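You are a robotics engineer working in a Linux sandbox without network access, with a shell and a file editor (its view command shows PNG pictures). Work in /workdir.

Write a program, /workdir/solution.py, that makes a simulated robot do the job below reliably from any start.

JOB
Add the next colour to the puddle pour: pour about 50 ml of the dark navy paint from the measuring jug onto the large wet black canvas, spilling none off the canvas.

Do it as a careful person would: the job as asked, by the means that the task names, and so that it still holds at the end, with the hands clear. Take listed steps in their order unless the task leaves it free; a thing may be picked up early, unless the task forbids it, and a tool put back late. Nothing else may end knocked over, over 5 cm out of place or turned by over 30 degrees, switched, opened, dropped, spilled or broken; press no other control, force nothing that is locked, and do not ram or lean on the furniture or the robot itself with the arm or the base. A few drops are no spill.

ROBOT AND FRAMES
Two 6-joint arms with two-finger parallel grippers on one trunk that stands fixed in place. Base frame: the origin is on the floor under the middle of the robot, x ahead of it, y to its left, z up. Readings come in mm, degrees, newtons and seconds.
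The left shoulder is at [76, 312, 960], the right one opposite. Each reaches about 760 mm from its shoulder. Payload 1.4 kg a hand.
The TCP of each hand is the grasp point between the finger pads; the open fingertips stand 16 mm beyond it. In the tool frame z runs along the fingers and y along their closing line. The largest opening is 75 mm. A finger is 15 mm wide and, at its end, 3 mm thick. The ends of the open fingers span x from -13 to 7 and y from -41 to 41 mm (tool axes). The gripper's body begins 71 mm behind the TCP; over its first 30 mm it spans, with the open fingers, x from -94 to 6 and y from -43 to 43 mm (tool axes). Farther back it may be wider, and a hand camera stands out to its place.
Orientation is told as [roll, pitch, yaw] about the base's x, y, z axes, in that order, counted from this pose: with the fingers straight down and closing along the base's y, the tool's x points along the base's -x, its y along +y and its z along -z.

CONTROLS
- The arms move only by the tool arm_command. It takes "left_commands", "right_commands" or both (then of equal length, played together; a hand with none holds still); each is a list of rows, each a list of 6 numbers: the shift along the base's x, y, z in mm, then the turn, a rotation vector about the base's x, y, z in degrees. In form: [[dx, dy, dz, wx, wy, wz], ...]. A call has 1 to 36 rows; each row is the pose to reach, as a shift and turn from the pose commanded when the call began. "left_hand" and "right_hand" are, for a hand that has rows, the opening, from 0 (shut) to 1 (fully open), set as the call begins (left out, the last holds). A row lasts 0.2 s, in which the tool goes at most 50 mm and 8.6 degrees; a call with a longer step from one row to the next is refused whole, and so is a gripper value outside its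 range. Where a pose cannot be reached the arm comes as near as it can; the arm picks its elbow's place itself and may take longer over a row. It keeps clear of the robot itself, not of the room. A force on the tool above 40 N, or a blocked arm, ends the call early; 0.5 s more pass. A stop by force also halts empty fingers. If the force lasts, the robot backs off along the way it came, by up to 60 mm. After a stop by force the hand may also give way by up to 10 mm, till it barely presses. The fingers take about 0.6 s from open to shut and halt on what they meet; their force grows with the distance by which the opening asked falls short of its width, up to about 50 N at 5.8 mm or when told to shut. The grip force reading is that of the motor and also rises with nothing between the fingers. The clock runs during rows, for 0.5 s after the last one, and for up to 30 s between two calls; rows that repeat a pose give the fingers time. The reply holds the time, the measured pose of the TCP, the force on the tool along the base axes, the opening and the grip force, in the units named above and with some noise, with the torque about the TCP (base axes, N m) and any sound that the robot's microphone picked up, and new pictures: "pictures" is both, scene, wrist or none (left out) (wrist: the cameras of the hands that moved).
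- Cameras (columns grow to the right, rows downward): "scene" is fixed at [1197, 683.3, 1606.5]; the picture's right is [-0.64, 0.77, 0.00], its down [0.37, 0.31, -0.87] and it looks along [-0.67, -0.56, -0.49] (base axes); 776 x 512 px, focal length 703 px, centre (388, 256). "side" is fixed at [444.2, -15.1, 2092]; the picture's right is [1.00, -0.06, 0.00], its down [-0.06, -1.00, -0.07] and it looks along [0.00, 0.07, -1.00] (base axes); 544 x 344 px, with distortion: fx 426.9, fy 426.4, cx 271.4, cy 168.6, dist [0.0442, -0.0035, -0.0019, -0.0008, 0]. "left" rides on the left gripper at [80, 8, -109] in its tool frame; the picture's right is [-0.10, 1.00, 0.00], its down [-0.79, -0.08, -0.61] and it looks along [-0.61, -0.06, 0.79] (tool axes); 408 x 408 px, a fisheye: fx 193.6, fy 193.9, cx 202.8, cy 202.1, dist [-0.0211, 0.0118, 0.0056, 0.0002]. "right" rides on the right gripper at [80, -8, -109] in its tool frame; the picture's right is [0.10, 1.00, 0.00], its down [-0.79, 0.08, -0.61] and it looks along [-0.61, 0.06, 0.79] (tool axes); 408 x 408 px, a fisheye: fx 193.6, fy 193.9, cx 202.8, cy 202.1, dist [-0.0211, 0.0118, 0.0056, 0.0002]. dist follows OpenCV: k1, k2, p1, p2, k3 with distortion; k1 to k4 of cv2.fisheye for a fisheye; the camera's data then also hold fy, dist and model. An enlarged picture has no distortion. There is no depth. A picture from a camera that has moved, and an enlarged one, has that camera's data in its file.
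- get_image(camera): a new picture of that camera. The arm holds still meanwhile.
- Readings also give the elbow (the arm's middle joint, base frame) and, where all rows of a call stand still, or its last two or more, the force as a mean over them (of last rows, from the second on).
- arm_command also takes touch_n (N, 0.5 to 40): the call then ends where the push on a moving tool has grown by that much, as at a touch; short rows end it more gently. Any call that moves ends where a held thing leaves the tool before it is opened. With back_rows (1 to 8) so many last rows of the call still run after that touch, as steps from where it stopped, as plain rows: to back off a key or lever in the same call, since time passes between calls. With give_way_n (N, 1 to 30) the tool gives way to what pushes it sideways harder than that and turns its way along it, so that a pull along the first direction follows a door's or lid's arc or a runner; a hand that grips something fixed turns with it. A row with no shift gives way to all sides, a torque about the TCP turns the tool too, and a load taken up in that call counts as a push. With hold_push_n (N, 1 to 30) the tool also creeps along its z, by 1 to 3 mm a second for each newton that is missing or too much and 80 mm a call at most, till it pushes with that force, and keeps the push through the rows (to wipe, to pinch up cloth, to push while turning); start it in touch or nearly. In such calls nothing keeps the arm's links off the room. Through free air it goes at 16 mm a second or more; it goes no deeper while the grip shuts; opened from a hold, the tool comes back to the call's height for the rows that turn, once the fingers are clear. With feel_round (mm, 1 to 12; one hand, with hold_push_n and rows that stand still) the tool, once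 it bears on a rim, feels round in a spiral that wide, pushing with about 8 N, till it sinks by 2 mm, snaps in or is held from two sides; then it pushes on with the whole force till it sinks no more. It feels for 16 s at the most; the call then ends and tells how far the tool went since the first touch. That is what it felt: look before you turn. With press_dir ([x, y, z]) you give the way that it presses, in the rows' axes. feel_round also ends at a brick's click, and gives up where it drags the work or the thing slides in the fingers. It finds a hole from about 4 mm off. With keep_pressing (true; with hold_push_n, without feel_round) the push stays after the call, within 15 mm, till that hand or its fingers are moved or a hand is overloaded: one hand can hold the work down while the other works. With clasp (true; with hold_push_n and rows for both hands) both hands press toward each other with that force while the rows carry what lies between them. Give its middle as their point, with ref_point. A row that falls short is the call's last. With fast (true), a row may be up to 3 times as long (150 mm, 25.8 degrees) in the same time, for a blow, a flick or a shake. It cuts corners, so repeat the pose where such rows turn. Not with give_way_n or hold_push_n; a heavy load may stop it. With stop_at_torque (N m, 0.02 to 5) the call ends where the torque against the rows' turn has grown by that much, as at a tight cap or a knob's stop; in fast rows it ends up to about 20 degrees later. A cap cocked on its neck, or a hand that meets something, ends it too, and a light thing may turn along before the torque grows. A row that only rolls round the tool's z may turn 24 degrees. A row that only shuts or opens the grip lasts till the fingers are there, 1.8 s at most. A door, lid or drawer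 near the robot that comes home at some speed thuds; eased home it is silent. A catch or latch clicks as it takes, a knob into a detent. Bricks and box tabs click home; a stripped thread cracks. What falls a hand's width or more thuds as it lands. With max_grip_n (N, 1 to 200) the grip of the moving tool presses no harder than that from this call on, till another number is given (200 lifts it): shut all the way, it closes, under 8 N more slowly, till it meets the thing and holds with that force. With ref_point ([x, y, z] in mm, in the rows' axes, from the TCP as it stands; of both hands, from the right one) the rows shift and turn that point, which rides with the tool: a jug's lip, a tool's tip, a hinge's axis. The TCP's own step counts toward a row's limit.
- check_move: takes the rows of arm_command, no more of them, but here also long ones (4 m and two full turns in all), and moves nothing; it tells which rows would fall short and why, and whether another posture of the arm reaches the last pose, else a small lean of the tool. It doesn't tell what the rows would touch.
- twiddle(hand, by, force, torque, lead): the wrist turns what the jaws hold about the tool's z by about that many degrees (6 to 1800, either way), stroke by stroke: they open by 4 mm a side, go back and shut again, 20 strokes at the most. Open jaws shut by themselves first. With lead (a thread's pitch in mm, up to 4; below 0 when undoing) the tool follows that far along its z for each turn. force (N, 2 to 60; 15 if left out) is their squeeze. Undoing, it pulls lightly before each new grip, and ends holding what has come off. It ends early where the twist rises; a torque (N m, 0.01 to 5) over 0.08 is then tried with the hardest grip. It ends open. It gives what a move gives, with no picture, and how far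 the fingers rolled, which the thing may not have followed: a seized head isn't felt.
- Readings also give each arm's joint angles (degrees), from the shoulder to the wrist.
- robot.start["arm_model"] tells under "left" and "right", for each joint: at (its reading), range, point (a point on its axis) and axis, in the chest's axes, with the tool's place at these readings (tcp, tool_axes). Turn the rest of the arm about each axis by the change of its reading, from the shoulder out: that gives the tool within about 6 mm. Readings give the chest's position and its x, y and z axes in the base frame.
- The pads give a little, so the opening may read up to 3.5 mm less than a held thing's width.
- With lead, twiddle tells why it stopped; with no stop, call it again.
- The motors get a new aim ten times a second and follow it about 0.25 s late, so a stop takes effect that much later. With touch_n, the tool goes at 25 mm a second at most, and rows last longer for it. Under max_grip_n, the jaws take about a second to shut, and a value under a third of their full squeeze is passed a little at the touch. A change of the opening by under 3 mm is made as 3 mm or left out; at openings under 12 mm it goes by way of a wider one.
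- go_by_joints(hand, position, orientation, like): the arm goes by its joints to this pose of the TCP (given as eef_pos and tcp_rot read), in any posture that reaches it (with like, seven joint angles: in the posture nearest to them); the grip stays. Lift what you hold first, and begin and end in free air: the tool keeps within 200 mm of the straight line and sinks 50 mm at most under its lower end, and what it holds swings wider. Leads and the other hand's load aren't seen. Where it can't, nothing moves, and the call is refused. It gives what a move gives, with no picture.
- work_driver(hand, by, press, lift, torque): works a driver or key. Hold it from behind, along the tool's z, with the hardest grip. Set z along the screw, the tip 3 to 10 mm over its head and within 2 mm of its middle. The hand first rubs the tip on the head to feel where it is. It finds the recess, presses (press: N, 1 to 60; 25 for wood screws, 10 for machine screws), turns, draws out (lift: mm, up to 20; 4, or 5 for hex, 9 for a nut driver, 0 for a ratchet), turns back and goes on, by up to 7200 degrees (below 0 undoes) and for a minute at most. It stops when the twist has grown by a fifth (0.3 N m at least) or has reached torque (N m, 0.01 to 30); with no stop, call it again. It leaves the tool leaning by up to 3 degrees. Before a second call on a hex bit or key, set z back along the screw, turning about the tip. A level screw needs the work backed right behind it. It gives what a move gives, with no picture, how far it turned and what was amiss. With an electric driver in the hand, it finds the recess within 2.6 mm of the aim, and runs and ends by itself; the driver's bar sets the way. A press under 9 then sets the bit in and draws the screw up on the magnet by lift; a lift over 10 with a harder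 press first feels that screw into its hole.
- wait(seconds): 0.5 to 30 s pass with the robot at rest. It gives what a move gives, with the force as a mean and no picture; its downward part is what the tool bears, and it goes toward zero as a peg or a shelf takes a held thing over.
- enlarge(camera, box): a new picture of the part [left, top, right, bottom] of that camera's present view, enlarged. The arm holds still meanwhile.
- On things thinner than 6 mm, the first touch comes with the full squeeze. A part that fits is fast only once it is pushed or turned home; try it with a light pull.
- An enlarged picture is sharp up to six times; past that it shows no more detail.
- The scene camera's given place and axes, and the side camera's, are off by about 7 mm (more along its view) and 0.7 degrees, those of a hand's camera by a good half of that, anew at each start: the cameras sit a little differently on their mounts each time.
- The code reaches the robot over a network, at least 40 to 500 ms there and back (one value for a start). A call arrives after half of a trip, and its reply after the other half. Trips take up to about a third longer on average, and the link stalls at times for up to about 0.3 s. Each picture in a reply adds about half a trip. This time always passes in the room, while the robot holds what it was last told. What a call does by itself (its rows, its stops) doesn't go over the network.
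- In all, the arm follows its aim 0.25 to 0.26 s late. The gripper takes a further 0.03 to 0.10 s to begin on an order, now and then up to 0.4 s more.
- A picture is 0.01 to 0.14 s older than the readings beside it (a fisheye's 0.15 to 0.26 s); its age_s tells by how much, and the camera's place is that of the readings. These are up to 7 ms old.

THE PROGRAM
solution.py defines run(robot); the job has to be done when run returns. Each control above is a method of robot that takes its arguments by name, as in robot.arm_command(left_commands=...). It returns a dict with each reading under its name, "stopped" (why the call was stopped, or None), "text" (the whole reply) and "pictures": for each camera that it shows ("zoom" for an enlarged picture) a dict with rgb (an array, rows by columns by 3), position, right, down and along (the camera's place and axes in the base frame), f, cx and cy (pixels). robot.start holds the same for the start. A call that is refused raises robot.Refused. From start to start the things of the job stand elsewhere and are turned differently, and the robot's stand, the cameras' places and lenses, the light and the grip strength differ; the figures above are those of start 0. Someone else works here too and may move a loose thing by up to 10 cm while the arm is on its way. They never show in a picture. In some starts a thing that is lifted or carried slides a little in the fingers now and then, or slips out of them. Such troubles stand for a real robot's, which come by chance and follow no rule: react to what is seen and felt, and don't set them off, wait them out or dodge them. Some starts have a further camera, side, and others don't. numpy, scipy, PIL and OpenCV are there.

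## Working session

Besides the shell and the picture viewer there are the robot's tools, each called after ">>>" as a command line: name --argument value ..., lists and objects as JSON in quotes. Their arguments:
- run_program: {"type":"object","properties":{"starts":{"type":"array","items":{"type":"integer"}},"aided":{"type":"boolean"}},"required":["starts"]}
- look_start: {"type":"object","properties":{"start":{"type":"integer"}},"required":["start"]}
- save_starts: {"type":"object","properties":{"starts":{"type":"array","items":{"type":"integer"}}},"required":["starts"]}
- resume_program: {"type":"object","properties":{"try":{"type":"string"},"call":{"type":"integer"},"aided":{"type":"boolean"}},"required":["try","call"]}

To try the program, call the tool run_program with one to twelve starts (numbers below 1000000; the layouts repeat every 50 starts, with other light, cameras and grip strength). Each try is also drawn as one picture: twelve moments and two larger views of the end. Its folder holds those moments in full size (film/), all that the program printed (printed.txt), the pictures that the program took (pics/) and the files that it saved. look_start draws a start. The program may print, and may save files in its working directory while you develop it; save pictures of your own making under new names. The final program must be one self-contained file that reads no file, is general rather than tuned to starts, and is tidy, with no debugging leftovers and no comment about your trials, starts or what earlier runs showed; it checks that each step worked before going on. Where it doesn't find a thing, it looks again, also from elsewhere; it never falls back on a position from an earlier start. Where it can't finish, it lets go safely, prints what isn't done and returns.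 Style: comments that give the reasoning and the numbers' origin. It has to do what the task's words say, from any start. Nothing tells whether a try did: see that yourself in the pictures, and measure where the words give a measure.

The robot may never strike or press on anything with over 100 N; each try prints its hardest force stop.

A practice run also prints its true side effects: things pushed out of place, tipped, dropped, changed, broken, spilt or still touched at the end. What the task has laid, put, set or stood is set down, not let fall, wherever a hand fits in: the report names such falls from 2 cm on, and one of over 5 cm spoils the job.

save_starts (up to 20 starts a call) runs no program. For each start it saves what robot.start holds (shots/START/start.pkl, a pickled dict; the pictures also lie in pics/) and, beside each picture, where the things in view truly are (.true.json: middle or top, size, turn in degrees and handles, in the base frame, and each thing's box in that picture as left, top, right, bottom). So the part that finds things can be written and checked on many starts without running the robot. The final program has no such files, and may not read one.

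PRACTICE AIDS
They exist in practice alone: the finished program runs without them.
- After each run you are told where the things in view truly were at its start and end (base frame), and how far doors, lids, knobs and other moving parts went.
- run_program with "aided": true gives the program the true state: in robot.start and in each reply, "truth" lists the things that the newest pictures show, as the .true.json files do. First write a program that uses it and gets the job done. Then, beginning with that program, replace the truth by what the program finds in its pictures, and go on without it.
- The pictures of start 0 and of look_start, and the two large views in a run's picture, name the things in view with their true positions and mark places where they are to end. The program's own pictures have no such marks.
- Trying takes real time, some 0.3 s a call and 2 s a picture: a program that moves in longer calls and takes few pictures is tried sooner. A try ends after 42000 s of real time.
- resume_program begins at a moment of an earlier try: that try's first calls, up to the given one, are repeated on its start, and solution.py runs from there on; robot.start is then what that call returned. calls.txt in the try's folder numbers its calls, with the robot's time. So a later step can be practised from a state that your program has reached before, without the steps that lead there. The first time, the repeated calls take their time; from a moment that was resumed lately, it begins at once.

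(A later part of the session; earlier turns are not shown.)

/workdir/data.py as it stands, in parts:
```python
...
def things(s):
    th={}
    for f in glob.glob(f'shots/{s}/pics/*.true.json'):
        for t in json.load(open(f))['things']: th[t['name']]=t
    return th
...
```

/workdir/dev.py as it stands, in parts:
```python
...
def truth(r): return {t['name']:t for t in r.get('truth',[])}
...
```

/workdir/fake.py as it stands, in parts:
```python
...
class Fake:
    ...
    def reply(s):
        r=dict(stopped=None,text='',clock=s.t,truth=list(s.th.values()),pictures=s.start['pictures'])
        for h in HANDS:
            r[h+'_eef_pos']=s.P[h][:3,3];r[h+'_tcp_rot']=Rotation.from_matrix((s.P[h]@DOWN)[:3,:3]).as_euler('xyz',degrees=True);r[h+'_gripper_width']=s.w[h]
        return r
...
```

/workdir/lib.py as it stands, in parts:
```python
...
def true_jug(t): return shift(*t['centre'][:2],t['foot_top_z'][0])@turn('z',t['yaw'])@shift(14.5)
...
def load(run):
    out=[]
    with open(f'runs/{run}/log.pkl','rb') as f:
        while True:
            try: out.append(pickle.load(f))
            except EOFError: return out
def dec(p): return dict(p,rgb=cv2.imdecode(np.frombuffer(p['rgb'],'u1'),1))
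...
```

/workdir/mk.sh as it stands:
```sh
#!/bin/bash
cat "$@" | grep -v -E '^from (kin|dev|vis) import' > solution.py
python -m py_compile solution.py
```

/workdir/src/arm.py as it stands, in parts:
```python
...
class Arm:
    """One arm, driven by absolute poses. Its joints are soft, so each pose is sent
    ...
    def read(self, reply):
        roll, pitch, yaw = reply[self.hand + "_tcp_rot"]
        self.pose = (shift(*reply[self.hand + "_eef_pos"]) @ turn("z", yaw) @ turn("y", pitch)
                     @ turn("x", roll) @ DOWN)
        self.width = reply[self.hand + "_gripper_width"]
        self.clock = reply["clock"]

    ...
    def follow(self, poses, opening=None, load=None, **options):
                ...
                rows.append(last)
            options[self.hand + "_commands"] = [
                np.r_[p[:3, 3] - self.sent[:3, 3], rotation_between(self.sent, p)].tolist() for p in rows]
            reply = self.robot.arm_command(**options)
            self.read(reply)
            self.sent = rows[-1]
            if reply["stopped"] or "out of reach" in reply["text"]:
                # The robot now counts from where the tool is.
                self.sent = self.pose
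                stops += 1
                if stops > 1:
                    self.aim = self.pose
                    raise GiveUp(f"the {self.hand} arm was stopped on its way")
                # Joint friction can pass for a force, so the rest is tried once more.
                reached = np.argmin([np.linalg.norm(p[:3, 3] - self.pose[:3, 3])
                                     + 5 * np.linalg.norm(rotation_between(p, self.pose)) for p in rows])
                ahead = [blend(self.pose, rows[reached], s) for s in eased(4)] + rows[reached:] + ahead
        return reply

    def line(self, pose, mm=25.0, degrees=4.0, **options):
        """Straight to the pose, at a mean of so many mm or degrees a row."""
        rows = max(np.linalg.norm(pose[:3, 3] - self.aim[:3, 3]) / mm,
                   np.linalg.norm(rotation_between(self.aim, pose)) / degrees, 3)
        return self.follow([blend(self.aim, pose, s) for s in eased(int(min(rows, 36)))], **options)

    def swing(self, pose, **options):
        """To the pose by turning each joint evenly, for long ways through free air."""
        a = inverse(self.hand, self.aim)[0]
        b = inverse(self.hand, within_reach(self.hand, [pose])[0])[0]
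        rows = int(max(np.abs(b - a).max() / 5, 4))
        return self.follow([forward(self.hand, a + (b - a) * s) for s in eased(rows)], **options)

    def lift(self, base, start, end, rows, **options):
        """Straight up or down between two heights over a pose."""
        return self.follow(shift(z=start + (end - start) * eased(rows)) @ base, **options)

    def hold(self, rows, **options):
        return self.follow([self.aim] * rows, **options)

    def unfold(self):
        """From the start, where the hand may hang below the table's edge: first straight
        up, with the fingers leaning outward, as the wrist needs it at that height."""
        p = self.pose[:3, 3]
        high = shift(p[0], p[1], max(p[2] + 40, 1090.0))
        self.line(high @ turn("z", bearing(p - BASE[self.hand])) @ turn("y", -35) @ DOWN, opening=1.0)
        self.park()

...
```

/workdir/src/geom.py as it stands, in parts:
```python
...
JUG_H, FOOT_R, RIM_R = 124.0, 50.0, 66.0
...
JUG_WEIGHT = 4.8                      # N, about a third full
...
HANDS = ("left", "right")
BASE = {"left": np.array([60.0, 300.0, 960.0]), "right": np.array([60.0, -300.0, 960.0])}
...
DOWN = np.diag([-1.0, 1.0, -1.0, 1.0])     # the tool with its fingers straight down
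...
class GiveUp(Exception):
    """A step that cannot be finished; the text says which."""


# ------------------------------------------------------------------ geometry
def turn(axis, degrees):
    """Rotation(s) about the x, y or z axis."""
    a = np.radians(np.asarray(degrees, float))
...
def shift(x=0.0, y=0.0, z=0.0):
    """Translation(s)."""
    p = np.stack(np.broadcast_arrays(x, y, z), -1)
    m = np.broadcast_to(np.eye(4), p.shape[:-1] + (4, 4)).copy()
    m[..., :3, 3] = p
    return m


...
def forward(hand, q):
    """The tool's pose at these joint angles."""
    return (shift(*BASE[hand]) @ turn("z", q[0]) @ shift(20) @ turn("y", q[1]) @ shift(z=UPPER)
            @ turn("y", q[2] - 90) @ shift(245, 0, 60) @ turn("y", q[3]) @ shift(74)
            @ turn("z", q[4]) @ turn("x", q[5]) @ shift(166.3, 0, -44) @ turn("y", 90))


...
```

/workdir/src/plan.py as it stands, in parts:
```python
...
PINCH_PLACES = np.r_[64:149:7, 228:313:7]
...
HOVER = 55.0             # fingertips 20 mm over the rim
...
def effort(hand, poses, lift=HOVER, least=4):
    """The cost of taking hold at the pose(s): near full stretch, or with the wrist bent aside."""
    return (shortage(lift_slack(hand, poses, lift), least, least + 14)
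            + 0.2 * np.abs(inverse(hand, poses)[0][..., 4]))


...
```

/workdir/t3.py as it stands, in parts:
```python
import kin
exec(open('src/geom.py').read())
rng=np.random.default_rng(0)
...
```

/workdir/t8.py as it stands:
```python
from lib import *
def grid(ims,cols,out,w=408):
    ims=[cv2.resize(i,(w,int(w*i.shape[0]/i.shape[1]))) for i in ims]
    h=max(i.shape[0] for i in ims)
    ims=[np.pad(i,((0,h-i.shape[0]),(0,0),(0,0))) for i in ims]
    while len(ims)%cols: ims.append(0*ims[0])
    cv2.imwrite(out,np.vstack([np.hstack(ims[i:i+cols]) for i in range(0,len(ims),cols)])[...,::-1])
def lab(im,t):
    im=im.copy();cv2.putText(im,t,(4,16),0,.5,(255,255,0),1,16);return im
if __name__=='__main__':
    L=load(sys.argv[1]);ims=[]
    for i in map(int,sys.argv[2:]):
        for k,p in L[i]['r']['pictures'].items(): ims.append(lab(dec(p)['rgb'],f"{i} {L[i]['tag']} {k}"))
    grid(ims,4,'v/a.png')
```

View /workdir/v/a.png

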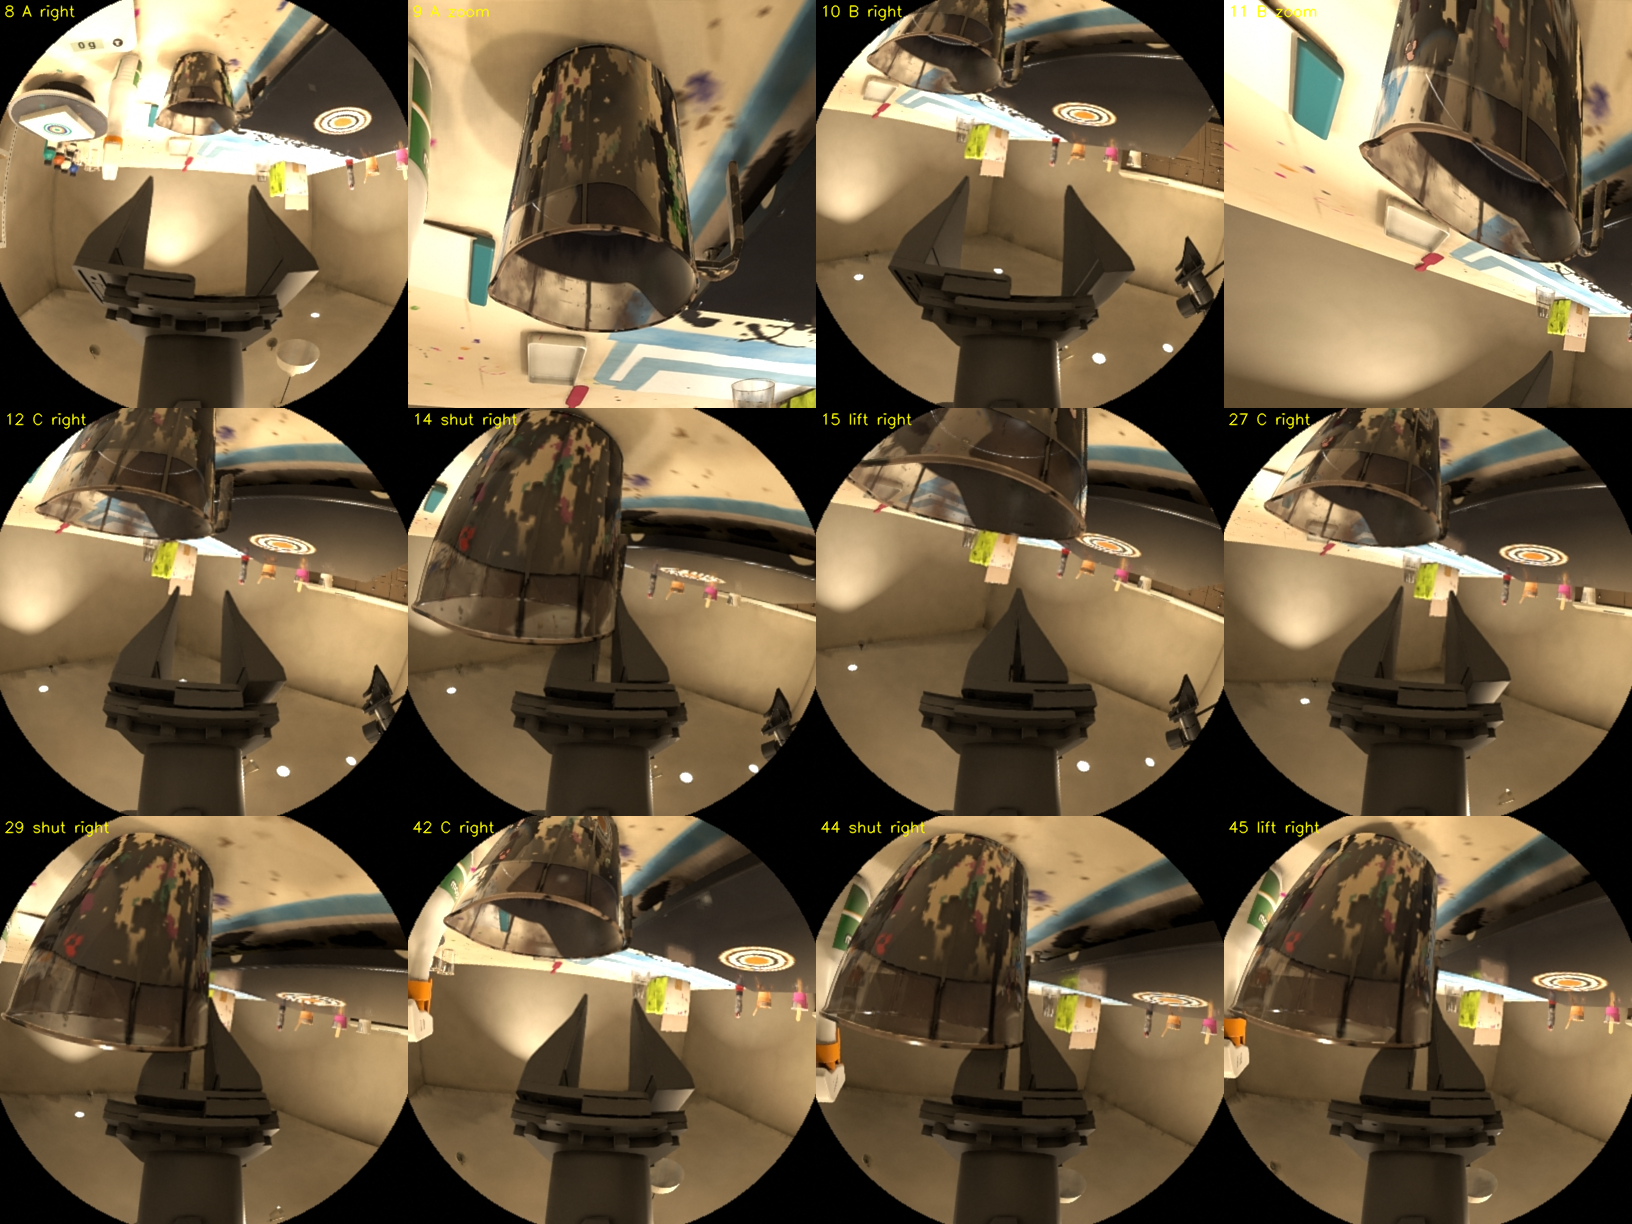

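```bash
cd /workdir
python - <<'E'
import re
s=open('src/geom.py').read()
s=s.replace('''    """A step that cannot be finished; the text says which."""
''','''    """A step that cannot be finished; the text says which."""


class Slipped(Exception):
    """The jug is not, or no longer, held as planned."""
''')
open('src/geom.py','w').write(s)
s=open('src/arm.py').read()
s=s.replace('''                self.sent = self.pose
                stops += 1
''','''                self.sent = self.pose
                if "left the tool" in reply["text"]:
                    self.aim, self.grip, self.load = self.pose, None, 0.0
                    raise Slipped
                stops += 1
''')
open('src/arm.py','w').write(s)
E
cat > e10.py <<'E'


def pinch2(place, slant, side, depth, fwd):
    return (turn("z", place * side) @ shift(64.5 - 0.13 * depth - 1.5, 0, JUG_H - depth) @ turn("z", 90 * side) @ shift(fwd)
            @ turn("x", 6 * side) @ turn("y", -slant) @ DOWN)
def run(robot):
    arms={h:Arm(robot,h) for h in HANDS}
    def T(): return robot.truth['measuring jug']
    def J(): t=T();return shift(*t['centre'][:2],900)@turn('z',t['yaw'])@shift(14.5)
    for a in arms.values(): a.unfold()
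    a=min(arms.values(),key=lambda a:np.linalg.norm(J()[:3,3]-BASE[a.hand]))
    J00=J()
    for slant,depth in [(58,18),(45,30),(58,25),(65,19),(58,12),(45,18),(52,28)]:
        best=[]
        for side in (1,-1):
            G=pinch2(PINCH_PLACES,slant,side,depth,7);c=effort(a.hand,J()@G)
            best.append((c.min(),G[np.argmin(c)],PINCH_PLACES[np.argmin(c)],side))
        c,g,place,side=min(best,key=lambda b:b[0])
        if not np.isfinite(c): continue
        P=J()@g;robot.tag='C'
        a.swing(shift(z=HOVER+25)@P,opening=.45,max_grip_n=200);robot.tag='down'
        a.lift(P,HOVER+25,-3,8);robot.tag='shut'
        a.hold(5,opening=0.0,pictures='wrist');a.grip=g;w=a.width;held=0;s=''
        try:
            robot.tag='lift';a.lift(P,-3,24,8,load=JUG_WEIGHT,pictures='wrist');robot.tag='weak'
            s+=' %d/%d'%(T()['tilt'],T()['foot_top_z'][0]-900);held=99
            for n in (36,27,20,15,11,8):
                a.hold(5,opening=0.0,max_grip_n=n,pictures='wrist')
                s+=' %d/%d'%(T()['tilt'],T()['foot_top_z'][0]-900)
                if T()['foot_top_z'][0]<=900: break
                held=n
            robot.tag='put';a.lift(P,24,-3,6);a.hold(3,load=-1)
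            a.hold(3,opening=.45,load=0,max_grip_n=200)
        except Slipped: s+=' SLIP'
        a.grip=None
        print(slant,depth,place*side,'w',w,'held',held,s)
        robot.tag='up';a.line(shift(z=HOVER+25)@P,opening=.45,pictures='wrist',max_grip_n=200)
E
./mk.sh src/geom.py src/plan.py src/arm.py src/vis.py e10.py src/devlog.py; python - <<'E'
import sys;sys.argv=['x']
from lib import *
print(sorted((int(np.linalg.norm((true_jug(things(s)['measuring jug'])[:3,3]-BASE['right'])[:2])),s) for s in range(50)))
E
```

```text
[(285, 32), (395, 19), (401, 37), (420, 10), (420, 18), (427, 39), (439, 22), (447, 2), (449, 13), (464, 1), (475, 28), (481, 31), (483, 44), (484, 8), (485, 14), (487, 0), (489, 11), (499, 29), (501, 6), (505, 42), (510, 34), (511, 36), (516, 9), (516, 27), (518, 16), (519, 40), (523, 38), (527, 5), (529, 26), (532, 43), (532, 46), (537, 47), (547, 45), (555, 12), (562, 49), (564, 35), (570, 3), (570, 33), (581, 48), (582, 20), (584, 4), (584, 30), (596, 41), (597, 17), (608, 24), (611, 23), (618, 25), (631, 15), (853, 7), (904, 21)]
```

>>> run_program --starts '[15,32,19,37,10,18,39,22,2,13,45,65]' --aided true

```text
start 15: the program ran to its end; ended at 62 s after 32 calls; force stops 0; side effects: none; picture: runs/017_start15/film.png
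truly, at the start (base frame, mm): measuring jug middle [677.0, -178.0, 962.0], turned -70.0 degrees; large wet canvas middle [602.0, 241.0, 925.0], turned -90.0 degrees; kitchen scale middle [525.0, -400.0, 909.0], turned 92.0 degrees; kitchen scale tare button middle [609.0, -342.0, 919.0], slid to -0.0 (shut 0.0, open 2.0); white paint cup middle [542.0, 646.0, 948.0], turned 90.0 degrees; pouring medium jug middle [485.0, -625.0, 1007.0], turned 90.0 degrees; water spray bottle middle [700.0, -335.0, 1012.0], turned 165.0 degrees
truly, at the end (base frame, mm): measuring jug middle [748.0, -143.0, 962.0], turned -142.0 degrees; large wet canvas middle [602.0, 241.0, 925.0], turned -90.0 degrees; water spray bottle trigger middle [730.0, -343.0, 1080.0], turned to -0.0 degrees (shut 0.0, open 20.0); water spray bottle middle [700.0, -335.0, 1012.0], turned 165.0 degrees; kitchen scale tare button middle [609.0, -342.0, 919.0], slid to -0.0 (shut 0.0, open 2.0); plastic swipe spreader middle [895.0, -319.0, 905.0], turned 174.0 degrees; kitchen scale middle [525.0, -400.0, 909.0], turned 92.0 degrees; small wet canvas middle [805.0, -525.0, 979.0], turned 98.0 degrees; spinner plate middle [805.0, -525.0, 964.0], turned to -0.0 degrees (shut 0.0, open 360.0)
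truly, parts that move: kitchen scale tare button slides from 0 (shut) to 2 (open) mm: -0 at the start, -0 to -0 on the way, -0 at the end; water spray bottle trigger turns from 0 (shut) to 20 (open) degrees: -0 at the start, -0 to -0 on the way, -0 at the end; spinner plate turns from 0 (shut) to 360 (open) degrees: -0 at the start, -0 to -0 on the way, -0 at the end; pouring medium pump slides from 0 (shut) to 22 (open) mm: -0 at the start, -0 to -0 on the way, -0 at the end
58 18 312 w 9.1 held 8  4/24 3/19 4/14 5/14 5/12 5/11 5/11
58 25 312 w 9.6 held 0  SLIP
65 19 -99 w 7.4 held 99  3/2 6/-4

start 32: the program ran to its end; ended at 169 s after 92 calls; force stops 0; side effects: none; picture: runs/017_start32/film.png
truly, at the start (base frame, mm): measuring jug middle [186.0, -542.0, 962.0], turned -34.0 degrees; large wet canvas middle [729.0, -469.0, 925.0], turned -136.0 degrees; white paint cup middle [805.0, -33.0, 948.0], turned 45.0 degrees
truly, at the end (base frame, mm): measuring jug middle [204.0, -604.0, 962.0], turned -59.0 degrees; large wet canvas middle [729.0, -469.0, 925.0], turned -136.0 degrees; kitchen scale tare button middle [153.0, -779.0, 919.0], slid to -0.0 (shut 0.0, open 2.0); water spray bottle middle [223.0, -838.0, 1012.0], turned 120.0 degrees; kitchen scale middle [53.0, -760.0, 909.0], turned 47.0 degrees; water spray bottle trigger middle [238.0, -864.0, 1080.0], turned to -0.0 degrees (shut 0.0, open 20.0); pouring medium pump middle [-118.0, -907.0, 1145.0], slid to -0.0 (shut 0.0, open 22.0); pouring medium jug middle [-134.0, -891.0, 1007.0], turned 45.0 degrees; plastic swipe spreader middle [371.0, -965.0, 905.0], turned 129.0 degrees; small wet canvas middle [163.0, -1047.0, 979.0], turned 53.0 degrees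; spinner plate middle [163.0, -1047.0, 964.0], turned to -0.0 degrees (shut 0.0, open 360.0)
truly, parts that move: kitchen scale tare button slides from 0 (shut) to 2 (open) mm: -0 at the start, -0 to -0 on the way, -0 at the end; water spray bottle trigger turns from 0 (shut) to 20 (open) degrees: -0 at the start, -0 to -0 on the way, -0 at the end; pouring medium pump slides from 0 (shut) to 22 (open) mm: -0 at the start, -0 to -0 on the way, -0 at the end; spinner plate turns from 0 (shut) to 360 (open) degrees: -0 at the start, -0 to -0 on the way, -0 at the end
58 18 228 w 9.0 held 99  1/15 8/0
45 30 -270 w 8.0 held 8  1/17 1/17 2/16 6/4 6/4 6/4 6/4
58 25 235 w 10.6 held 15  1/16 4/7 4/7 4/8 4/8 9/-1
65 19 -270 w 10.2 held 15  2/10 2/10 2/9 2/9 3/8 9/-6
58 12 -263 w 7.7 held 27  3/9 4/8 5/7 9/-4
45 18 242 w 6.7 held 8  2/19 0/19 1/18 1/18 1/17 2/16 2/16
52 28 249 w 9.9 held 8  2/16 2/16 2/16 4/9 7/2 7/2 7/2

start 19: the program ran to its end; ended at 145 s after 79 calls; force stops 0; side effects: none; picture: runs/017_start19/film.png
truly, at the start (base frame, mm): measuring jug middle [431.0, -198.0, 962.0], turned -27.0 degrees; large wet canvas middle [700.0, 209.0, 925.0], turned -6.0 degrees; kitchen scale middle [475.0, -450.0, 909.0], turned 92.0 degrees; kitchen scale tare button middle [559.0, -392.0, 919.0], slid to -0.0 (shut 0.0, open 2.0); white paint cup middle [492.0, 596.0, 948.0], turned 90.0 degrees; pouring medium jug middle [435.0, -675.0, 1007.0], turned 90.0 degrees; water spray bottle middle [650.0, -385.0, 1012.0], turned 165.0 degrees; magenta paint cup middle [609.0, 616.0, 947.0], turned 90.0 degrees; magenta-dipped stirring stick middle [614.0, 633.0, 971.0], turned 75.0 degrees; pouring medium pump middle [458.0, -675.0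, 1145.0], slid to -0.0 (shut 0.0, open 22.0); water spray bottle trigger middle [680.0, -393.0, 1080.0], turned to -0.0 degrees (shut 0.0, open 20.0); copper-dipped stirring stick middle [675.0, 583.0, 901.0], turned -174.0 degrees
truly, at the end (base frame, mm): measuring jug middle [495.0, -238.0, 962.0], turned -37.0 degrees; large wet canvas middle [700.0, 209.0, 925.0], turned -6.0 degrees; water spray bottle middle [650.0, -385.0, 1012.0], turned 165.0 degrees; kitchen scale tare button middle [559.0, -392.0, 919.0], slid to -0.0 (shut 0.0, open 2.0); water spray bottle trigger middle [680.0, -393.0, 1080.0], turned to -0.0 degrees (shut 0.0, open 20.0); kitchen scale middle [475.0, -450.0, 909.0], turned 92.0 degrees; pouring medium pump middle [458.0, -675.0, 1145.0], slid to -0.0 (shut 0.0, open 22.0); small wet canvas middle [755.0, -575.0, 979.0], turned 98.0 degrees; pouring medium jug middle [435.0, -675.0, 1007.0], turned 90.0 degrees; plastic swipe spreader middle [845.0, -369.0, 905.0], turned 174.0 degrees; spinner plate middle [755.0, -575.0, 964.0], turned to -0.0 degrees (shut 0.0, open 360.0); paint spinner middle [755.0, -575.0, 925.0], turned 90.0 degrees; white paint cup middle [492.0, 596.0, 948.0], turned 90.0 degrees
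truly, parts that move: kitchen scale tare button slides from 0 (shut) to 2 (open) mm: -0 at the start, -0 to -0 on the way, -0 at the end; pouring medium pump slides from 0 (shut) to 22 (open) mm: -0 at the start, -0 to -0 on the way, -0 at the end; water spray bottle trigger turns from 0 (shut) to 20 (open) degrees: -0 at the start, -0 to -0 on the way, -0 at the end; spinner plate turns from 0 (shut) to 360 (open) degrees: -0 at the start, -0 to -0 on the way, -0 at the end
58 18 298 w 8.1 held 36  3/2 4/2 5/-2
45 30 298 w 7.3 held 99  2/12 7/-3
58 25 298 w 10.3 held 99  4/0 4/0
65 19 305 w 9.5 held 99  3/-2 4/-2
58 12 305 w 6.8 held 20  3/4 4/3 4/3 4/1 7/-8
45 18 305 w 6.8 held 8  3/14 3/14 3/13 3/13 4/11 6/5 6/6
52 28 305 w 8.1 held 20  3/8 3/7 3/6 3/5 8/-10

start 37: the program ran to its end; ended at 181 s after 84 calls; force stops 0; side effects: none; picture: runs/017_start37/film.png
truly, at the start (base frame, mm): measuring jug middle [465.0, -246.0, 962.0], turned -112.0 degrees; large wet canvas middle [751.0, 303.0, 925.0], turned 0.0 degrees; kitchen scale middle [475.0, -450.0, 909.0], turned 92.0 degrees; kitchen scale tare button middle [559.0, -392.0, 919.0], slid to -0.0 (shut 0.0, open 2.0); pouring medium jug middle [435.0, -675.0, 1007.0], turned 90.0 degrees; water spray bottle middle [650.0, -385.0, 1012.0], turned 165.0 degrees; white paint cup middle [492.0, 596.0, 948.0], turned 90.0 degrees; water spray bottle trigger middle [680.0, -393.0, 1080.0], turned to -0.0 degrees (shut 0.0, open 20.0)
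truly, at the end (base frame, mm): measuring jug middle [478.0, -187.0, 962.0], turned -92.0 degrees; large wet canvas middle [751.0, 303.0, 925.0], turned 0.0 degrees; kitchen scale tare button middle [559.0, -392.0, 919.0], slid to -0.0 (shut 0.0, open 2.0); water spray bottle middle [650.0, -385.0, 1012.0], turned 165.0 degrees; water spray bottle trigger middle [680.0, -393.0, 1080.0], turned to -0.0 degrees (shut 0.0, open 20.0); kitchen scale middle [475.0, -450.0, 909.0], turned 92.0 degrees; white paint cup middle [492.0, 596.0, 948.0], turned 90.0 degrees
truly, parts that move: kitchen scale tare button slides from 0 (shut) to 2 (open) mm: -0 at the start, -0 to -0 on the way, -0 at the end; water spray bottle trigger turns from 0 (shut) to 20 (open) degrees: -0 at the start, -0 to -0 on the way, -0 at the end
58 18 -141 w 3.9 held 99  4/2 6/-3
45 30 -141 w 5.5 held 8  3/14 2/14 2/14 2/10 4/5 5/5 5/5
58 25 -141 w 5.0 held 27  2/10 3/6 4/4 5/0
65 19 -141 w 4.1 held 99  6/-5 7/-5
58 12 -141 w 2.7 held 36  3/6 4/3 8/-6
45 18 -148 w 5.0 held 11  1/19 1/20 1/20 1/20 3/13 4/12 9/-3 SLIP
52 28 -148 w 6.0 held 11  2/11 2/11 2/12 2/12 5/3 6/1 8/-4

start 10: the program ran to its end; ended at 170 s after 92 calls; force stops 0; side effects: none; picture: runs/017_start10/film.png
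truly, at the start (base frame, mm): measuring jug middle [475.0, -237.0, 962.0], turned -81.0 degrees; large wet canvas middle [700.0, 250.0, 925.0], turned 90.0 degrees; kitchen scale middle [525.0, -450.0, 909.0], turned 92.0 degrees; pouring medium jug middle [485.0, -675.0, 1007.0], turned 90.0 degrees; white paint cup middle [542.0, 596.0, 948.0], turned 90.0 degrees; water spray bottle middle [700.0, -385.0, 1012.0], turned 165.0 degrees
truly, at the end (base frame, mm): measuring jug middle [507.0, -183.0, 962.0], turned -95.0 degrees; large wet canvas middle [700.0, 250.0, 925.0], turned 90.0 degrees; kitchen scale tare button middle [609.0, -392.0, 919.0], slid to -0.0 (shut 0.0, open 2.0); water spray bottle middle [700.0, -385.0, 1012.0], turned 165.0 degrees; kitchen scale middle [525.0, -450.0, 909.0], turned 92.0 degrees; water spray bottle trigger middle [730.0, -393.0, 1080.0], turned to -0.0 degrees (shut 0.0, open 20.0)
truly, parts that move: pouring medium pump slides from 0 (shut) to 22 (open) mm: -0 at the start, -0 to -0 on the way, -0 at the end; water spray bottle trigger turns from 0 (shut) to 20 (open) degrees: -0 at the start, -0 to -0 on the way, -0 at the end; kitchen scale tare button slides from 0 (shut) to 2 (open) mm: -0 at the start, -0 to -0 on the way, -0 at the end
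58 18 -148 w 7.2 held 15  3/9 3/8 3/8 5/4 6/1 9/-5
45 30 -148 w 7.2 held 8  2/16 2/15 2/15 2/15 2/15 6/6 6/6
58 25 -148 w 9.5 held 20  1/8 2/8 2/8 2/8 7/-3
65 19 -148 w 10.3 held 27  2/5 2/4 2/5 7/-4
58 12 -148 w 7.1 held 20  3/5 3/5 3/5 3/4 7/-4
45 18 -148 w 6.6 held 8  2/16 3/17 3/17 3/17 3/17 5/11 5/11
52 28 -148 w 8.2 held 20  1/14 1/14 1/14 1/14 8/0

start 18: the program ran to its end; ended at 173 s after 91 calls; force stops 0; side effects: none; picture: runs/017_start18/film.png
truly, at the start (base frame, mm): measuring jug middle [440.0, -505.0, 962.0], turned -173.0 degrees; large wet canvas middle [670.0, -107.0, 925.0], turned -9.0 degrees; white paint cup middle [442.0, 246.0, 948.0], turned 90.0 degrees; magenta-dipped stirring stick middle [564.0, 283.0, 971.0], turned 75.0 degrees; magenta paint cup middle [559.0, 266.0, 947.0], turned 90.0 degrees; copper-dipped stirring stick middle [625.0, 233.0, 901.0], turned -174.0 degrees; kitchen scale middle [425.0, -800.0, 909.0], turned 92.0 degrees; gold paint cup middle [731.0, 266.0, 948.0], turned 90.0 degrees; gold-dipped stirring stick middle [743.0, 253.0, 971.0], turned -48.0 degrees; water spray bottle middle [600.0, -735.0, 1012.0], turned 165.0 degrees
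truly, at the end (base frame, mm): measuring jug middle [510.0, -481.0, 962.0], turned -177.0 degrees; large wet canvas middle [670.0, -107.0, 925.0], turned -9.0 degrees; water spray bottle middle [600.0, -735.0, 1012.0], turned 165.0 degrees; white paint cup middle [442.0, 246.0, 948.0], turned 90.0 degrees; water spray bottle trigger middle [630.0, -743.0, 1080.0], turned to -0.0 degrees (shut 0.0, open 20.0); kitchen scale tare button middle [509.0, -742.0, 919.0], slid to -0.0 (shut 0.0, open 2.0); magenta-dipped stirring stick middle [564.0, 283.0, 971.0], turned 75.0 degrees; magenta paint cup middle [559.0, 266.0, 947.0], turned 90.0 degrees; kitchen scale middle [425.0, -800.0, 909.0], turned 92.0 degrees; plastic swipe spreader middle [795.0, -719.0, 905.0], turned 174.0 degrees
truly, parts that move: water spray bottle trigger turns from 0 (shut) to 20 (open) degrees: -0 at the start, -0 to -0 on the way, -0 at the end; kitchen scale tare button slides from 0 (shut) to 2 (open) mm: -0 at the start, -0 to -0 on the way, -0 at the end
58 18 -113 w 7.8 held 27  1/12 2/11 2/11 7/-2
45 30 -113 w 7.8 held 8  0/20 0/20 0/20 1/20 1/20 6/7 6/7
58 25 -113 w 9.6 held 15  1/13 1/13 1/12 1/12 1/12 9/-7
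65 19 -106 w 9.6 held 27  1/9 1/9 1/9 7/-6
58 12 -106 w 7.4 held 27  3/8 3/8 3/8 8/-5
45 18 -106 w 7.1 held 8  2/17 3/15 3/14 3/17 3/17 5/14 5/11
52 28 -106 w 8.4 held 15  1/12 2/12 2/11 2/10 2/10 8/-4

start 39: the program ran to its end; ended at 214 s after 99 calls; force stops 0; side effects: none; picture: runs/017_start39/film.png
truly, at the start (base frame, mm): measuring jug middle [485.0, -195.0, 962.0], turned 150.0 degrees; large wet canvas middle [736.0, 181.0, 925.0], turned 6.0 degrees; kitchen scale middle [525.0, -400.0, 909.0], turned 92.0 degrees; kitchen scale tare button middle [609.0, -342.0, 919.0], slid to -0.0 (shut 0.0, open 2.0); pouring medium jug middle [485.0, -625.0, 1007.0], turned 90.0 degrees; water spray bottle middle [700.0, -335.0, 1012.0], turned 165.0 degrees; white paint cup middle [542.0, 646.0, 948.0], turned 90.0 degrees
truly, at the end (base frame, mm): measuring jug middle [536.0, -216.0, 962.0], turned 132.0 degrees; large wet canvas middle [736.0, 181.0, 925.0], turned 6.0 degrees; kitchen scale tare button middle [609.0, -342.0, 919.0], slid to -0.0 (shut 0.0, open 2.0); water spray bottle middle [700.0, -335.0, 1012.0], turned 165.0 degrees; kitchen scale middle [525.0, -400.0, 909.0], turned 92.0 degrees; water spray bottle trigger middle [730.0, -343.0, 1080.0], turned to -0.0 degrees (shut 0.0, open 20.0); pouring medium pump middle [508.0, -625.0, 1145.0], slid to -0.0 (shut 0.0, open 22.0); pouring medium jug middle [485.0, -625.0, 1007.0], turned 90.0 degrees; small wet canvas middle [805.0, -525.0, 979.0], turned 98.0 degrees; spinner plate middle [805.0, -525.0, 964.0], turned to -0.0 degrees (shut 0.0, open 360.0); plastic swipe spreader middle [895.0, -319.0, 905.0], turned 174.0 degrees; paint spinner middle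 [805.0, -525.0, 925.0], turned 90.0 degrees
truly, parts that move: kitchen scale tare button slides from 0 (shut) to 2 (open) mm: -0 at the start, -0 to -0 on the way, -0 at the end; pouring medium pump slides from 0 (shut) to 22 (open) mm: -0 at the start, -0 to -0 on the way, -0 at the end; water spray bottle trigger turns from 0 (shut) to 20 (open) degrees: -0 at the start, -0 to -0 on the way, -0 at the end; spinner plate turns from 0 (shut) to 360 (open) degrees: -0 at the start, -0 to -0 on the way, -0 at the end
58 18 120 w 6.5 held 15  2/13 2/14 2/14 1/13 3/9 7/-3
45 30 127 w 7.5 held 8  1/21 1/21 1/22 1/22 1/22 1/21 3/15
58 25 127 w 7.5 held 11  1/16 1/17 1/17 1/17 1/17 6/4 9/-5
65 19 127 w 8.2 held 15  1/13 1/14 1/14 2/11 2/12 10/-6
58 12 127 w 5.4 held 15  1/15 1/16 1/17 2/14 3/12 8/-1
45 18 127 w 6.8 held 8  0/25 0/25 0/26 0/25 0/26 2/21 3/18
52 28 134 w 8.5 held 8  2/14 2/14 2/15 4/7 4/8 4/8 4/8

start 22: the program ran to its end; ended at 167 s after 98 calls; force stops 0; side effects: none; picture: runs/017_start22/film.png
truly, at the start (base frame, mm): measuring jug middle [501.0, -220.0, 962.0], turned -115.0 degrees; large wet canvas middle [711.0, 190.0, 925.0], turned 12.0 degrees; kitchen scale middle [525.0, -450.0, 909.0], turned 92.0 degrees; kitchen scale tare button middle [609.0, -392.0, 919.0], slid to -0.0 (shut 0.0, open 2.0); white paint cup middle [542.0, 596.0, 948.0], turned 90.0 degrees; pouring medium jug middle [485.0, -675.0, 1007.0], turned 90.0 degrees; water spray bottle middle [700.0, -385.0, 1012.0], turned 165.0 degrees
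truly, at the end (base frame, mm): measuring jug middle [537.0, -158.0, 965.0], turned -98.0 degrees; large wet canvas middle [711.0, 190.0, 925.0], turned 12.0 degrees; kitchen scale tare button middle [609.0, -392.0, 919.0], slid to -0.0 (shut 0.0, open 2.0); water spray bottle middle [700.0, -385.0, 1012.0], turned 165.0 degrees; water spray bottle trigger middle [730.0, -393.0, 1080.0], turned to -0.0 degrees (shut 0.0, open 20.0); kitchen scale middle [525.0, -450.0, 909.0], turned 92.0 degrees
truly, parts that move: kitchen scale tare button slides from 0 (shut) to 2 (open) mm: -0 at the start, -0 to -0 on the way, -0 at the end; pouring medium pump slides from 0 (shut) to 22 (open) mm: -0 at the start, -0 to -0 on the way, -0 at the end; water spray bottle trigger turns from 0 (shut) to 20 (open) degrees: -0 at the start, -0 to -0 on the way, -0 at the end
58 18 -134 w 8.0 held 8  1/15 1/16 1/14 6/3 6/3 6/3 6/3
45 30 -134 w 8.2 held 8  2/22 2/22 2/22 1/23 1/23 3/17 4/15
58 25 -134 w 9.2 held 15  2/14 2/14 2/14 5/4 6/2 7/-2
65 19 -134 w 9.7 held 15  2/14 2/15 2/15 2/16 2/16 10/-6
58 12 -134 w 5.7 held 15  2/14 2/15 2/15 4/5 4/5 6/0
45 18 -134 w 6.5 held 8  1/25 1/26 1/26 2/22 2/22 3/22 3/22
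52 28 -141 w 9.2 held 15  1/17 1/17 1/17 1/18 1/18 9/0

start 2: the program ran to its end; ended at 165 s after 89 calls; force stops 0; side effects: none; picture: runs/017_start2/film.png
truly, at the start (base frame, mm): measuring jug middle [513.0, -289.0, 962.0], turned 115.0 degrees; large wet canvas middle [656.0, 116.0, 925.0], turned 173.0 degrees; kitchen scale middle [525.0, -500.0, 909.0], turned 92.0 degrees; pouring medium jug middle [485.0, -725.0, 1007.0], turned 90.0 degrees; kitchen scale tare button middle [609.0, -442.0, 919.0], slid to -0.0 (shut 0.0, open 2.0); white paint cup middle [542.0, 546.0, 948.0], turned 90.0 degrees; pouring medium pump middle [508.0, -725.0, 1145.0], slid to -0.0 (shut 0.0, open 22.0); water spray bottle middle [700.0, -435.0, 1012.0], turned 165.0 degrees; magenta paint cup middle [659.0, 566.0, 947.0], turned 90.0 degrees
truly, at the end (base frame, mm): measuring jug middle [554.0, -305.0, 962.0], turned 73.0 degrees; large wet canvas middle [656.0, 116.0, 925.0], turned 173.0 degrees; kitchen scale tare button middle [609.0, -442.0, 919.0], slid to -0.0 (shut 0.0, open 2.0); water spray bottle middle [700.0, -435.0, 1012.0], turned 165.0 degrees; water spray bottle trigger middle [730.0, -443.0, 1080.0], turned to -0.0 degrees (shut 0.0, open 20.0); kitchen scale middle [525.0, -500.0, 909.0], turned 92.0 degrees; plastic swipe spreader middle [895.0, -419.0, 905.0], turned 174.0 degrees; white paint cup middle [542.0, 546.0, 948.0], turned 90.0 degrees
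truly, parts that move: kitchen scale tare button slides from 0 (shut) to 2 (open) mm: -0 at the start, -0 to -0 on the way, -0 at the end; pouring medium pump slides from 0 (shut) to 22 (open) mm: -0 at the start, -0 to -0 on the way, -0 at the end; water spray bottle trigger turns from 0 (shut) to 20 (open) degrees: -0 at the start, -0 to -0 on the way, -0 at the end; spinner plate turns from 0 (shut) to 360 (open) degrees: -0 at the start, -0 to -0 on the way, -0 at the end
58 18 148 w 8.6 held 27  3/7 3/8 3/8 5/-1
45 30 148 w 7.6 held 8  2/15 2/15 2/17 2/17 2/17 1/19 1/19
58 25 148 w 9.7 held 15  4/8 4/8 4/8 4/9 4/5 7/-2
65 19 148 w 11.3 held 20  2/7 2/8 2/9 2/9 7/-3
58 12 -312 w 7.8 held 99  5/2 9/-10
45 18 -312 w 7.3 held 8  4/15 6/10 6/10 6/9 7/8 7/6 7/6
52 28 -312 w 9.2 held 20  4/4 4/5 4/5 4/5 9/-11

start 13: the program ran to its end; ended at 162 s after 92 calls; force stops 0; side effects: none; picture: runs/017_start13/film.png
truly, at the start (base frame, mm): measuring jug middle [511.0, -189.0, 962.0], turned -162.0 degrees; large wet canvas middle [694.0, 198.0, 925.0], turned 170.0 degrees; kitchen scale middle [575.0, -450.0, 909.0], turned 92.0 degrees; kitchen scale tare button middle [659.0, -392.0, 919.0], slid to -0.0 (shut 0.0, open 2.0); white paint cup middle [592.0, 596.0, 948.0], turned 90.0 degrees
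truly, at the end (base frame, mm): measuring jug middle [542.0, -212.0, 962.0], turned -162.0 degrees; large wet canvas middle [694.0, 198.0, 925.0], turned 170.0 degrees; kitchen scale tare button middle [659.0, -392.0, 919.0], slid to -0.0 (shut 0.0, open 2.0); kitchen scale middle [575.0, -450.0, 909.0], turned 92.0 degrees; water spray bottle middle [750.0, -385.0, 1012.0], turned 165.0 degrees; water spray bottle trigger middle [780.0, -393.0, 1080.0], turned to -0.0 degrees (shut 0.0, open 20.0); pouring medium pump middle [558.0, -675.0, 1145.0], slid to -0.0 (shut 0.0, open 22.0); pouring medium jug middle [535.0, -675.0, 1007.0], turned 90.0 degrees
truly, parts that move: kitchen scale tare button slides from 0 (shut) to 2 (open) mm: -0 at the start, -0 to -0 on the way, -0 at the end; pouring medium pump slides from 0 (shut) to 22 (open) mm: -0 at the start, -0 to -0 on the way, -0 at the end; water spray bottle trigger turns from 0 (shut) to 20 (open) degrees: -0 at the start, -0 to -0 on the way, -0 at the end; spinner plate turns from 0 (shut) to 360 (open) degrees: -0 at the start, -0 to -0 on the way, -0 at the end
58 18 71 w 5.2 held 20  2/15 1/15 4/6 5/4 9/-6
45 30 71 w 6.6 held 8  2/20 2/21 2/21 2/17 2/17 3/15 3/15
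58 25 71 w 6.6 held 15  1/13 4/6 4/6 4/5 5/4 7/0
65 19 71 w 6.6 held 20  1/13 5/3 5/4 6/3 9/-3
58 12 71 w 4.2 held 99  2/13 9/-7
45 18 71 w 4.9 held 8  2/22 2/22 2/22 1/20 2/18 7/6 7/6
52 28 71 w 7.3 held 8  2/15 2/17 2/17 4/11 4/11 4/9 4/9

start 45: the program ran to its end; ended at 157 s after 88 calls; force stops 0; side effects: none; picture: runs/017_start45/film.png
truly, at the start (base frame, mm): measuring jug middle [600.0, -239.0, 962.0], turned -66.0 degrees; large wet canvas middle [777.0, 236.0, 925.0], turned 90.0 degrees; kitchen scale middle [625.0, -450.0, 909.0], turned 92.0 degrees; white paint cup middle [642.0, 596.0, 948.0], turned 90.0 degrees; water spray bottle middle [800.0, -385.0, 1012.0], turned 165.0 degrees; pouring medium jug middle [585.0, -675.0, 1007.0], turned 90.0 degrees
truly, at the end (base frame, mm): measuring jug middle [611.0, -288.0, 962.0], turned -55.0 degrees; large wet canvas middle [777.0, 236.0, 925.0], turned 90.0 degrees; kitchen scale middle [625.0, -450.0, 909.0], turned 92.0 degrees; kitchen scale tare button middle [709.0, -392.0, 919.0], slid to -0.0 (shut 0.0, open 2.0); water spray bottle middle [800.0, -385.0, 1012.0], turned 165.0 degrees; water spray bottle trigger middle [830.0, -393.0, 1080.0], turned to -0.0 degrees (shut 0.0, open 20.0); pouring medium pump middle [608.0, -675.0, 1145.0], slid to -0.0 (shut 0.0, open 22.0); pouring medium jug middle [585.0, -675.0, 1007.0], turned 90.0 degrees; small wet canvas middle [905.0, -575.0, 979.0], turned 98.0 degrees; spinner plate middle [905.0, -575.0, 964.0], turned to -0.0 degrees (shut 0.0, open 360.0); paint spinner middle [905.0, -575.0, 925.0], turned 90.0 degrees; plastic swipe spreader middle [995.0, -369.0, 905.0], turned 174.0 degrees
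truly, parts that move: water spray bottle trigger turns from 0 (shut) to 20 (open) degrees: -0 at the start, -0 to -0 on the way, -0 at the end; spinner plate turns from 0 (shut) to 360 (open) degrees: -0 at the start, -0 to -0 on the way, -0 at the end; kitchen scale tare button slides from 0 (shut) to 2 (open) mm: -0 at the start, -0 to -0 on the way, -0 at the end; pouring medium pump slides from 0 (shut) to 22 (open) mm: -0 at the start, -0 to -0 on the way, -0 at the end
58 18 312 w 5.8 held 27  2/11 3/5 4/2 7/-7
45 30 312 w 8.2 held 8  0/24 0/23 0/23 3/16 5/12 5/11 5/11
58 25 312 w 7.6 held 27  3/4 3/3 3/3 7/-9
65 19 312 w 7.6 held 99  4/-5 4/-5
58 12 312 w 6.0 held 20  3/6 3/6 3/6 5/1 9/-10
45 18 312 w 6.4 held 8  1/26 3/18 4/18 4/16 5/15 5/12 5/12
52 28 312 w 9.2 held 15  1/17 1/17 1/17 3/11 3/9 8/-5

start 65: the program ran to its end; ended at 137 s after 68 calls; force stops 0; side effects: none; picture: runs/017_start65/film.png
truly, at the start (base frame, mm): measuring jug middle [677.0, -178.0, 962.0], turned -70.0 degrees; large wet canvas middle [602.0, 241.0, 925.0], turned -90.0 degrees; kitchen scale middle [525.0, -400.0, 909.0], turned 92.0 degrees; kitchen scale tare button middle [609.0, -342.0, 919.0], slid to -0.0 (shut 0.0, open 2.0); white paint cup middle [542.0, 646.0, 948.0], turned 90.0 degrees; pouring medium jug middle [485.0, -625.0, 1007.0], turned 90.0 degrees; water spray bottle middle [700.0, -335.0, 1012.0], turned 165.0 degrees
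truly, at the end (base frame, mm): measuring jug middle [699.0, -188.0, 962.0], turned -88.0 degrees; large wet canvas middle [602.0, 241.0, 925.0], turned -90.0 degrees; water spray bottle middle [700.0, -335.0, 1012.0], turned 165.0 degrees; water spray bottle trigger middle [730.0, -343.0, 1080.0], turned to -0.0 degrees (shut 0.0, open 20.0); kitchen scale tare button middle [609.0, -342.0, 919.0], slid to -0.0 (shut 0.0, open 2.0); kitchen scale middle [525.0, -400.0, 909.0], turned 92.0 degrees; plastic swipe spreader middle [895.0, -319.0, 905.0], turned 174.0 degrees; small wet canvas middle [805.0, -525.0, 979.0], turned 98.0 degrees; spinner plate middle [805.0, -525.0, 964.0], turned to -0.0 degrees (shut 0.0, open 360.0); paint spinner middle [805.0, -525.0, 925.0], turned 90.0 degrees
truly, parts that move: kitchen scale tare button slides from 0 (shut) to 2 (open) mm: -0 at the start, -0 to -0 on the way, -0 at the end; pouring medium pump slides from 0 (shut) to 22 (open) mm: -0 at the start, -0 to -0 on the way, -0 at the end; water spray bottle trigger turns from 0 (shut) to 20 (open) degrees: -0 at the start, -0 to -0 on the way, -0 at the end; spinner plate turns from 0 (shut) to 360 (open) degrees: -0 at the start, -0 to -0 on the way, -0 at the end
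58 18 312 w 8.4 held 8  4/23 4/24 4/16 5/18 5/17 5/18 5/18
58 25 312 w 9.3 held 8  6/23 6/23 6/23 6/23 3/20 7/9 7/9
65 19 312 w 9.3 held 99  3/16 7/0
58 12 -148 w 6.1 held 8  2/32 2/32 2/32 3/31 8/19 9/16 15/2
52 28 -148 w 5.5 held 15  2/16 2/16 2/15 4/11 7/2 11/-6
```

```bash
cd /workdir
cat > t9.py <<'E'
from t8 import *
ims=[]
for run in sorted(glob.glob('runs/016*')):
    L=load(run[5:]);n=0
    for i,e in enumerate(L):
        if e.get('tag')==sys.argv[1] and e['name']==sys.argv[2] and n<2:
            for k,p in e['r']['pictures'].items(): ims.append(lab(dec(p)['rgb'],f"{run[14:]} {i}"));n+=1
grid(ims,6,'v/a.png',300)
E
python t9.py A enlarge
```

```text
(no output)
```

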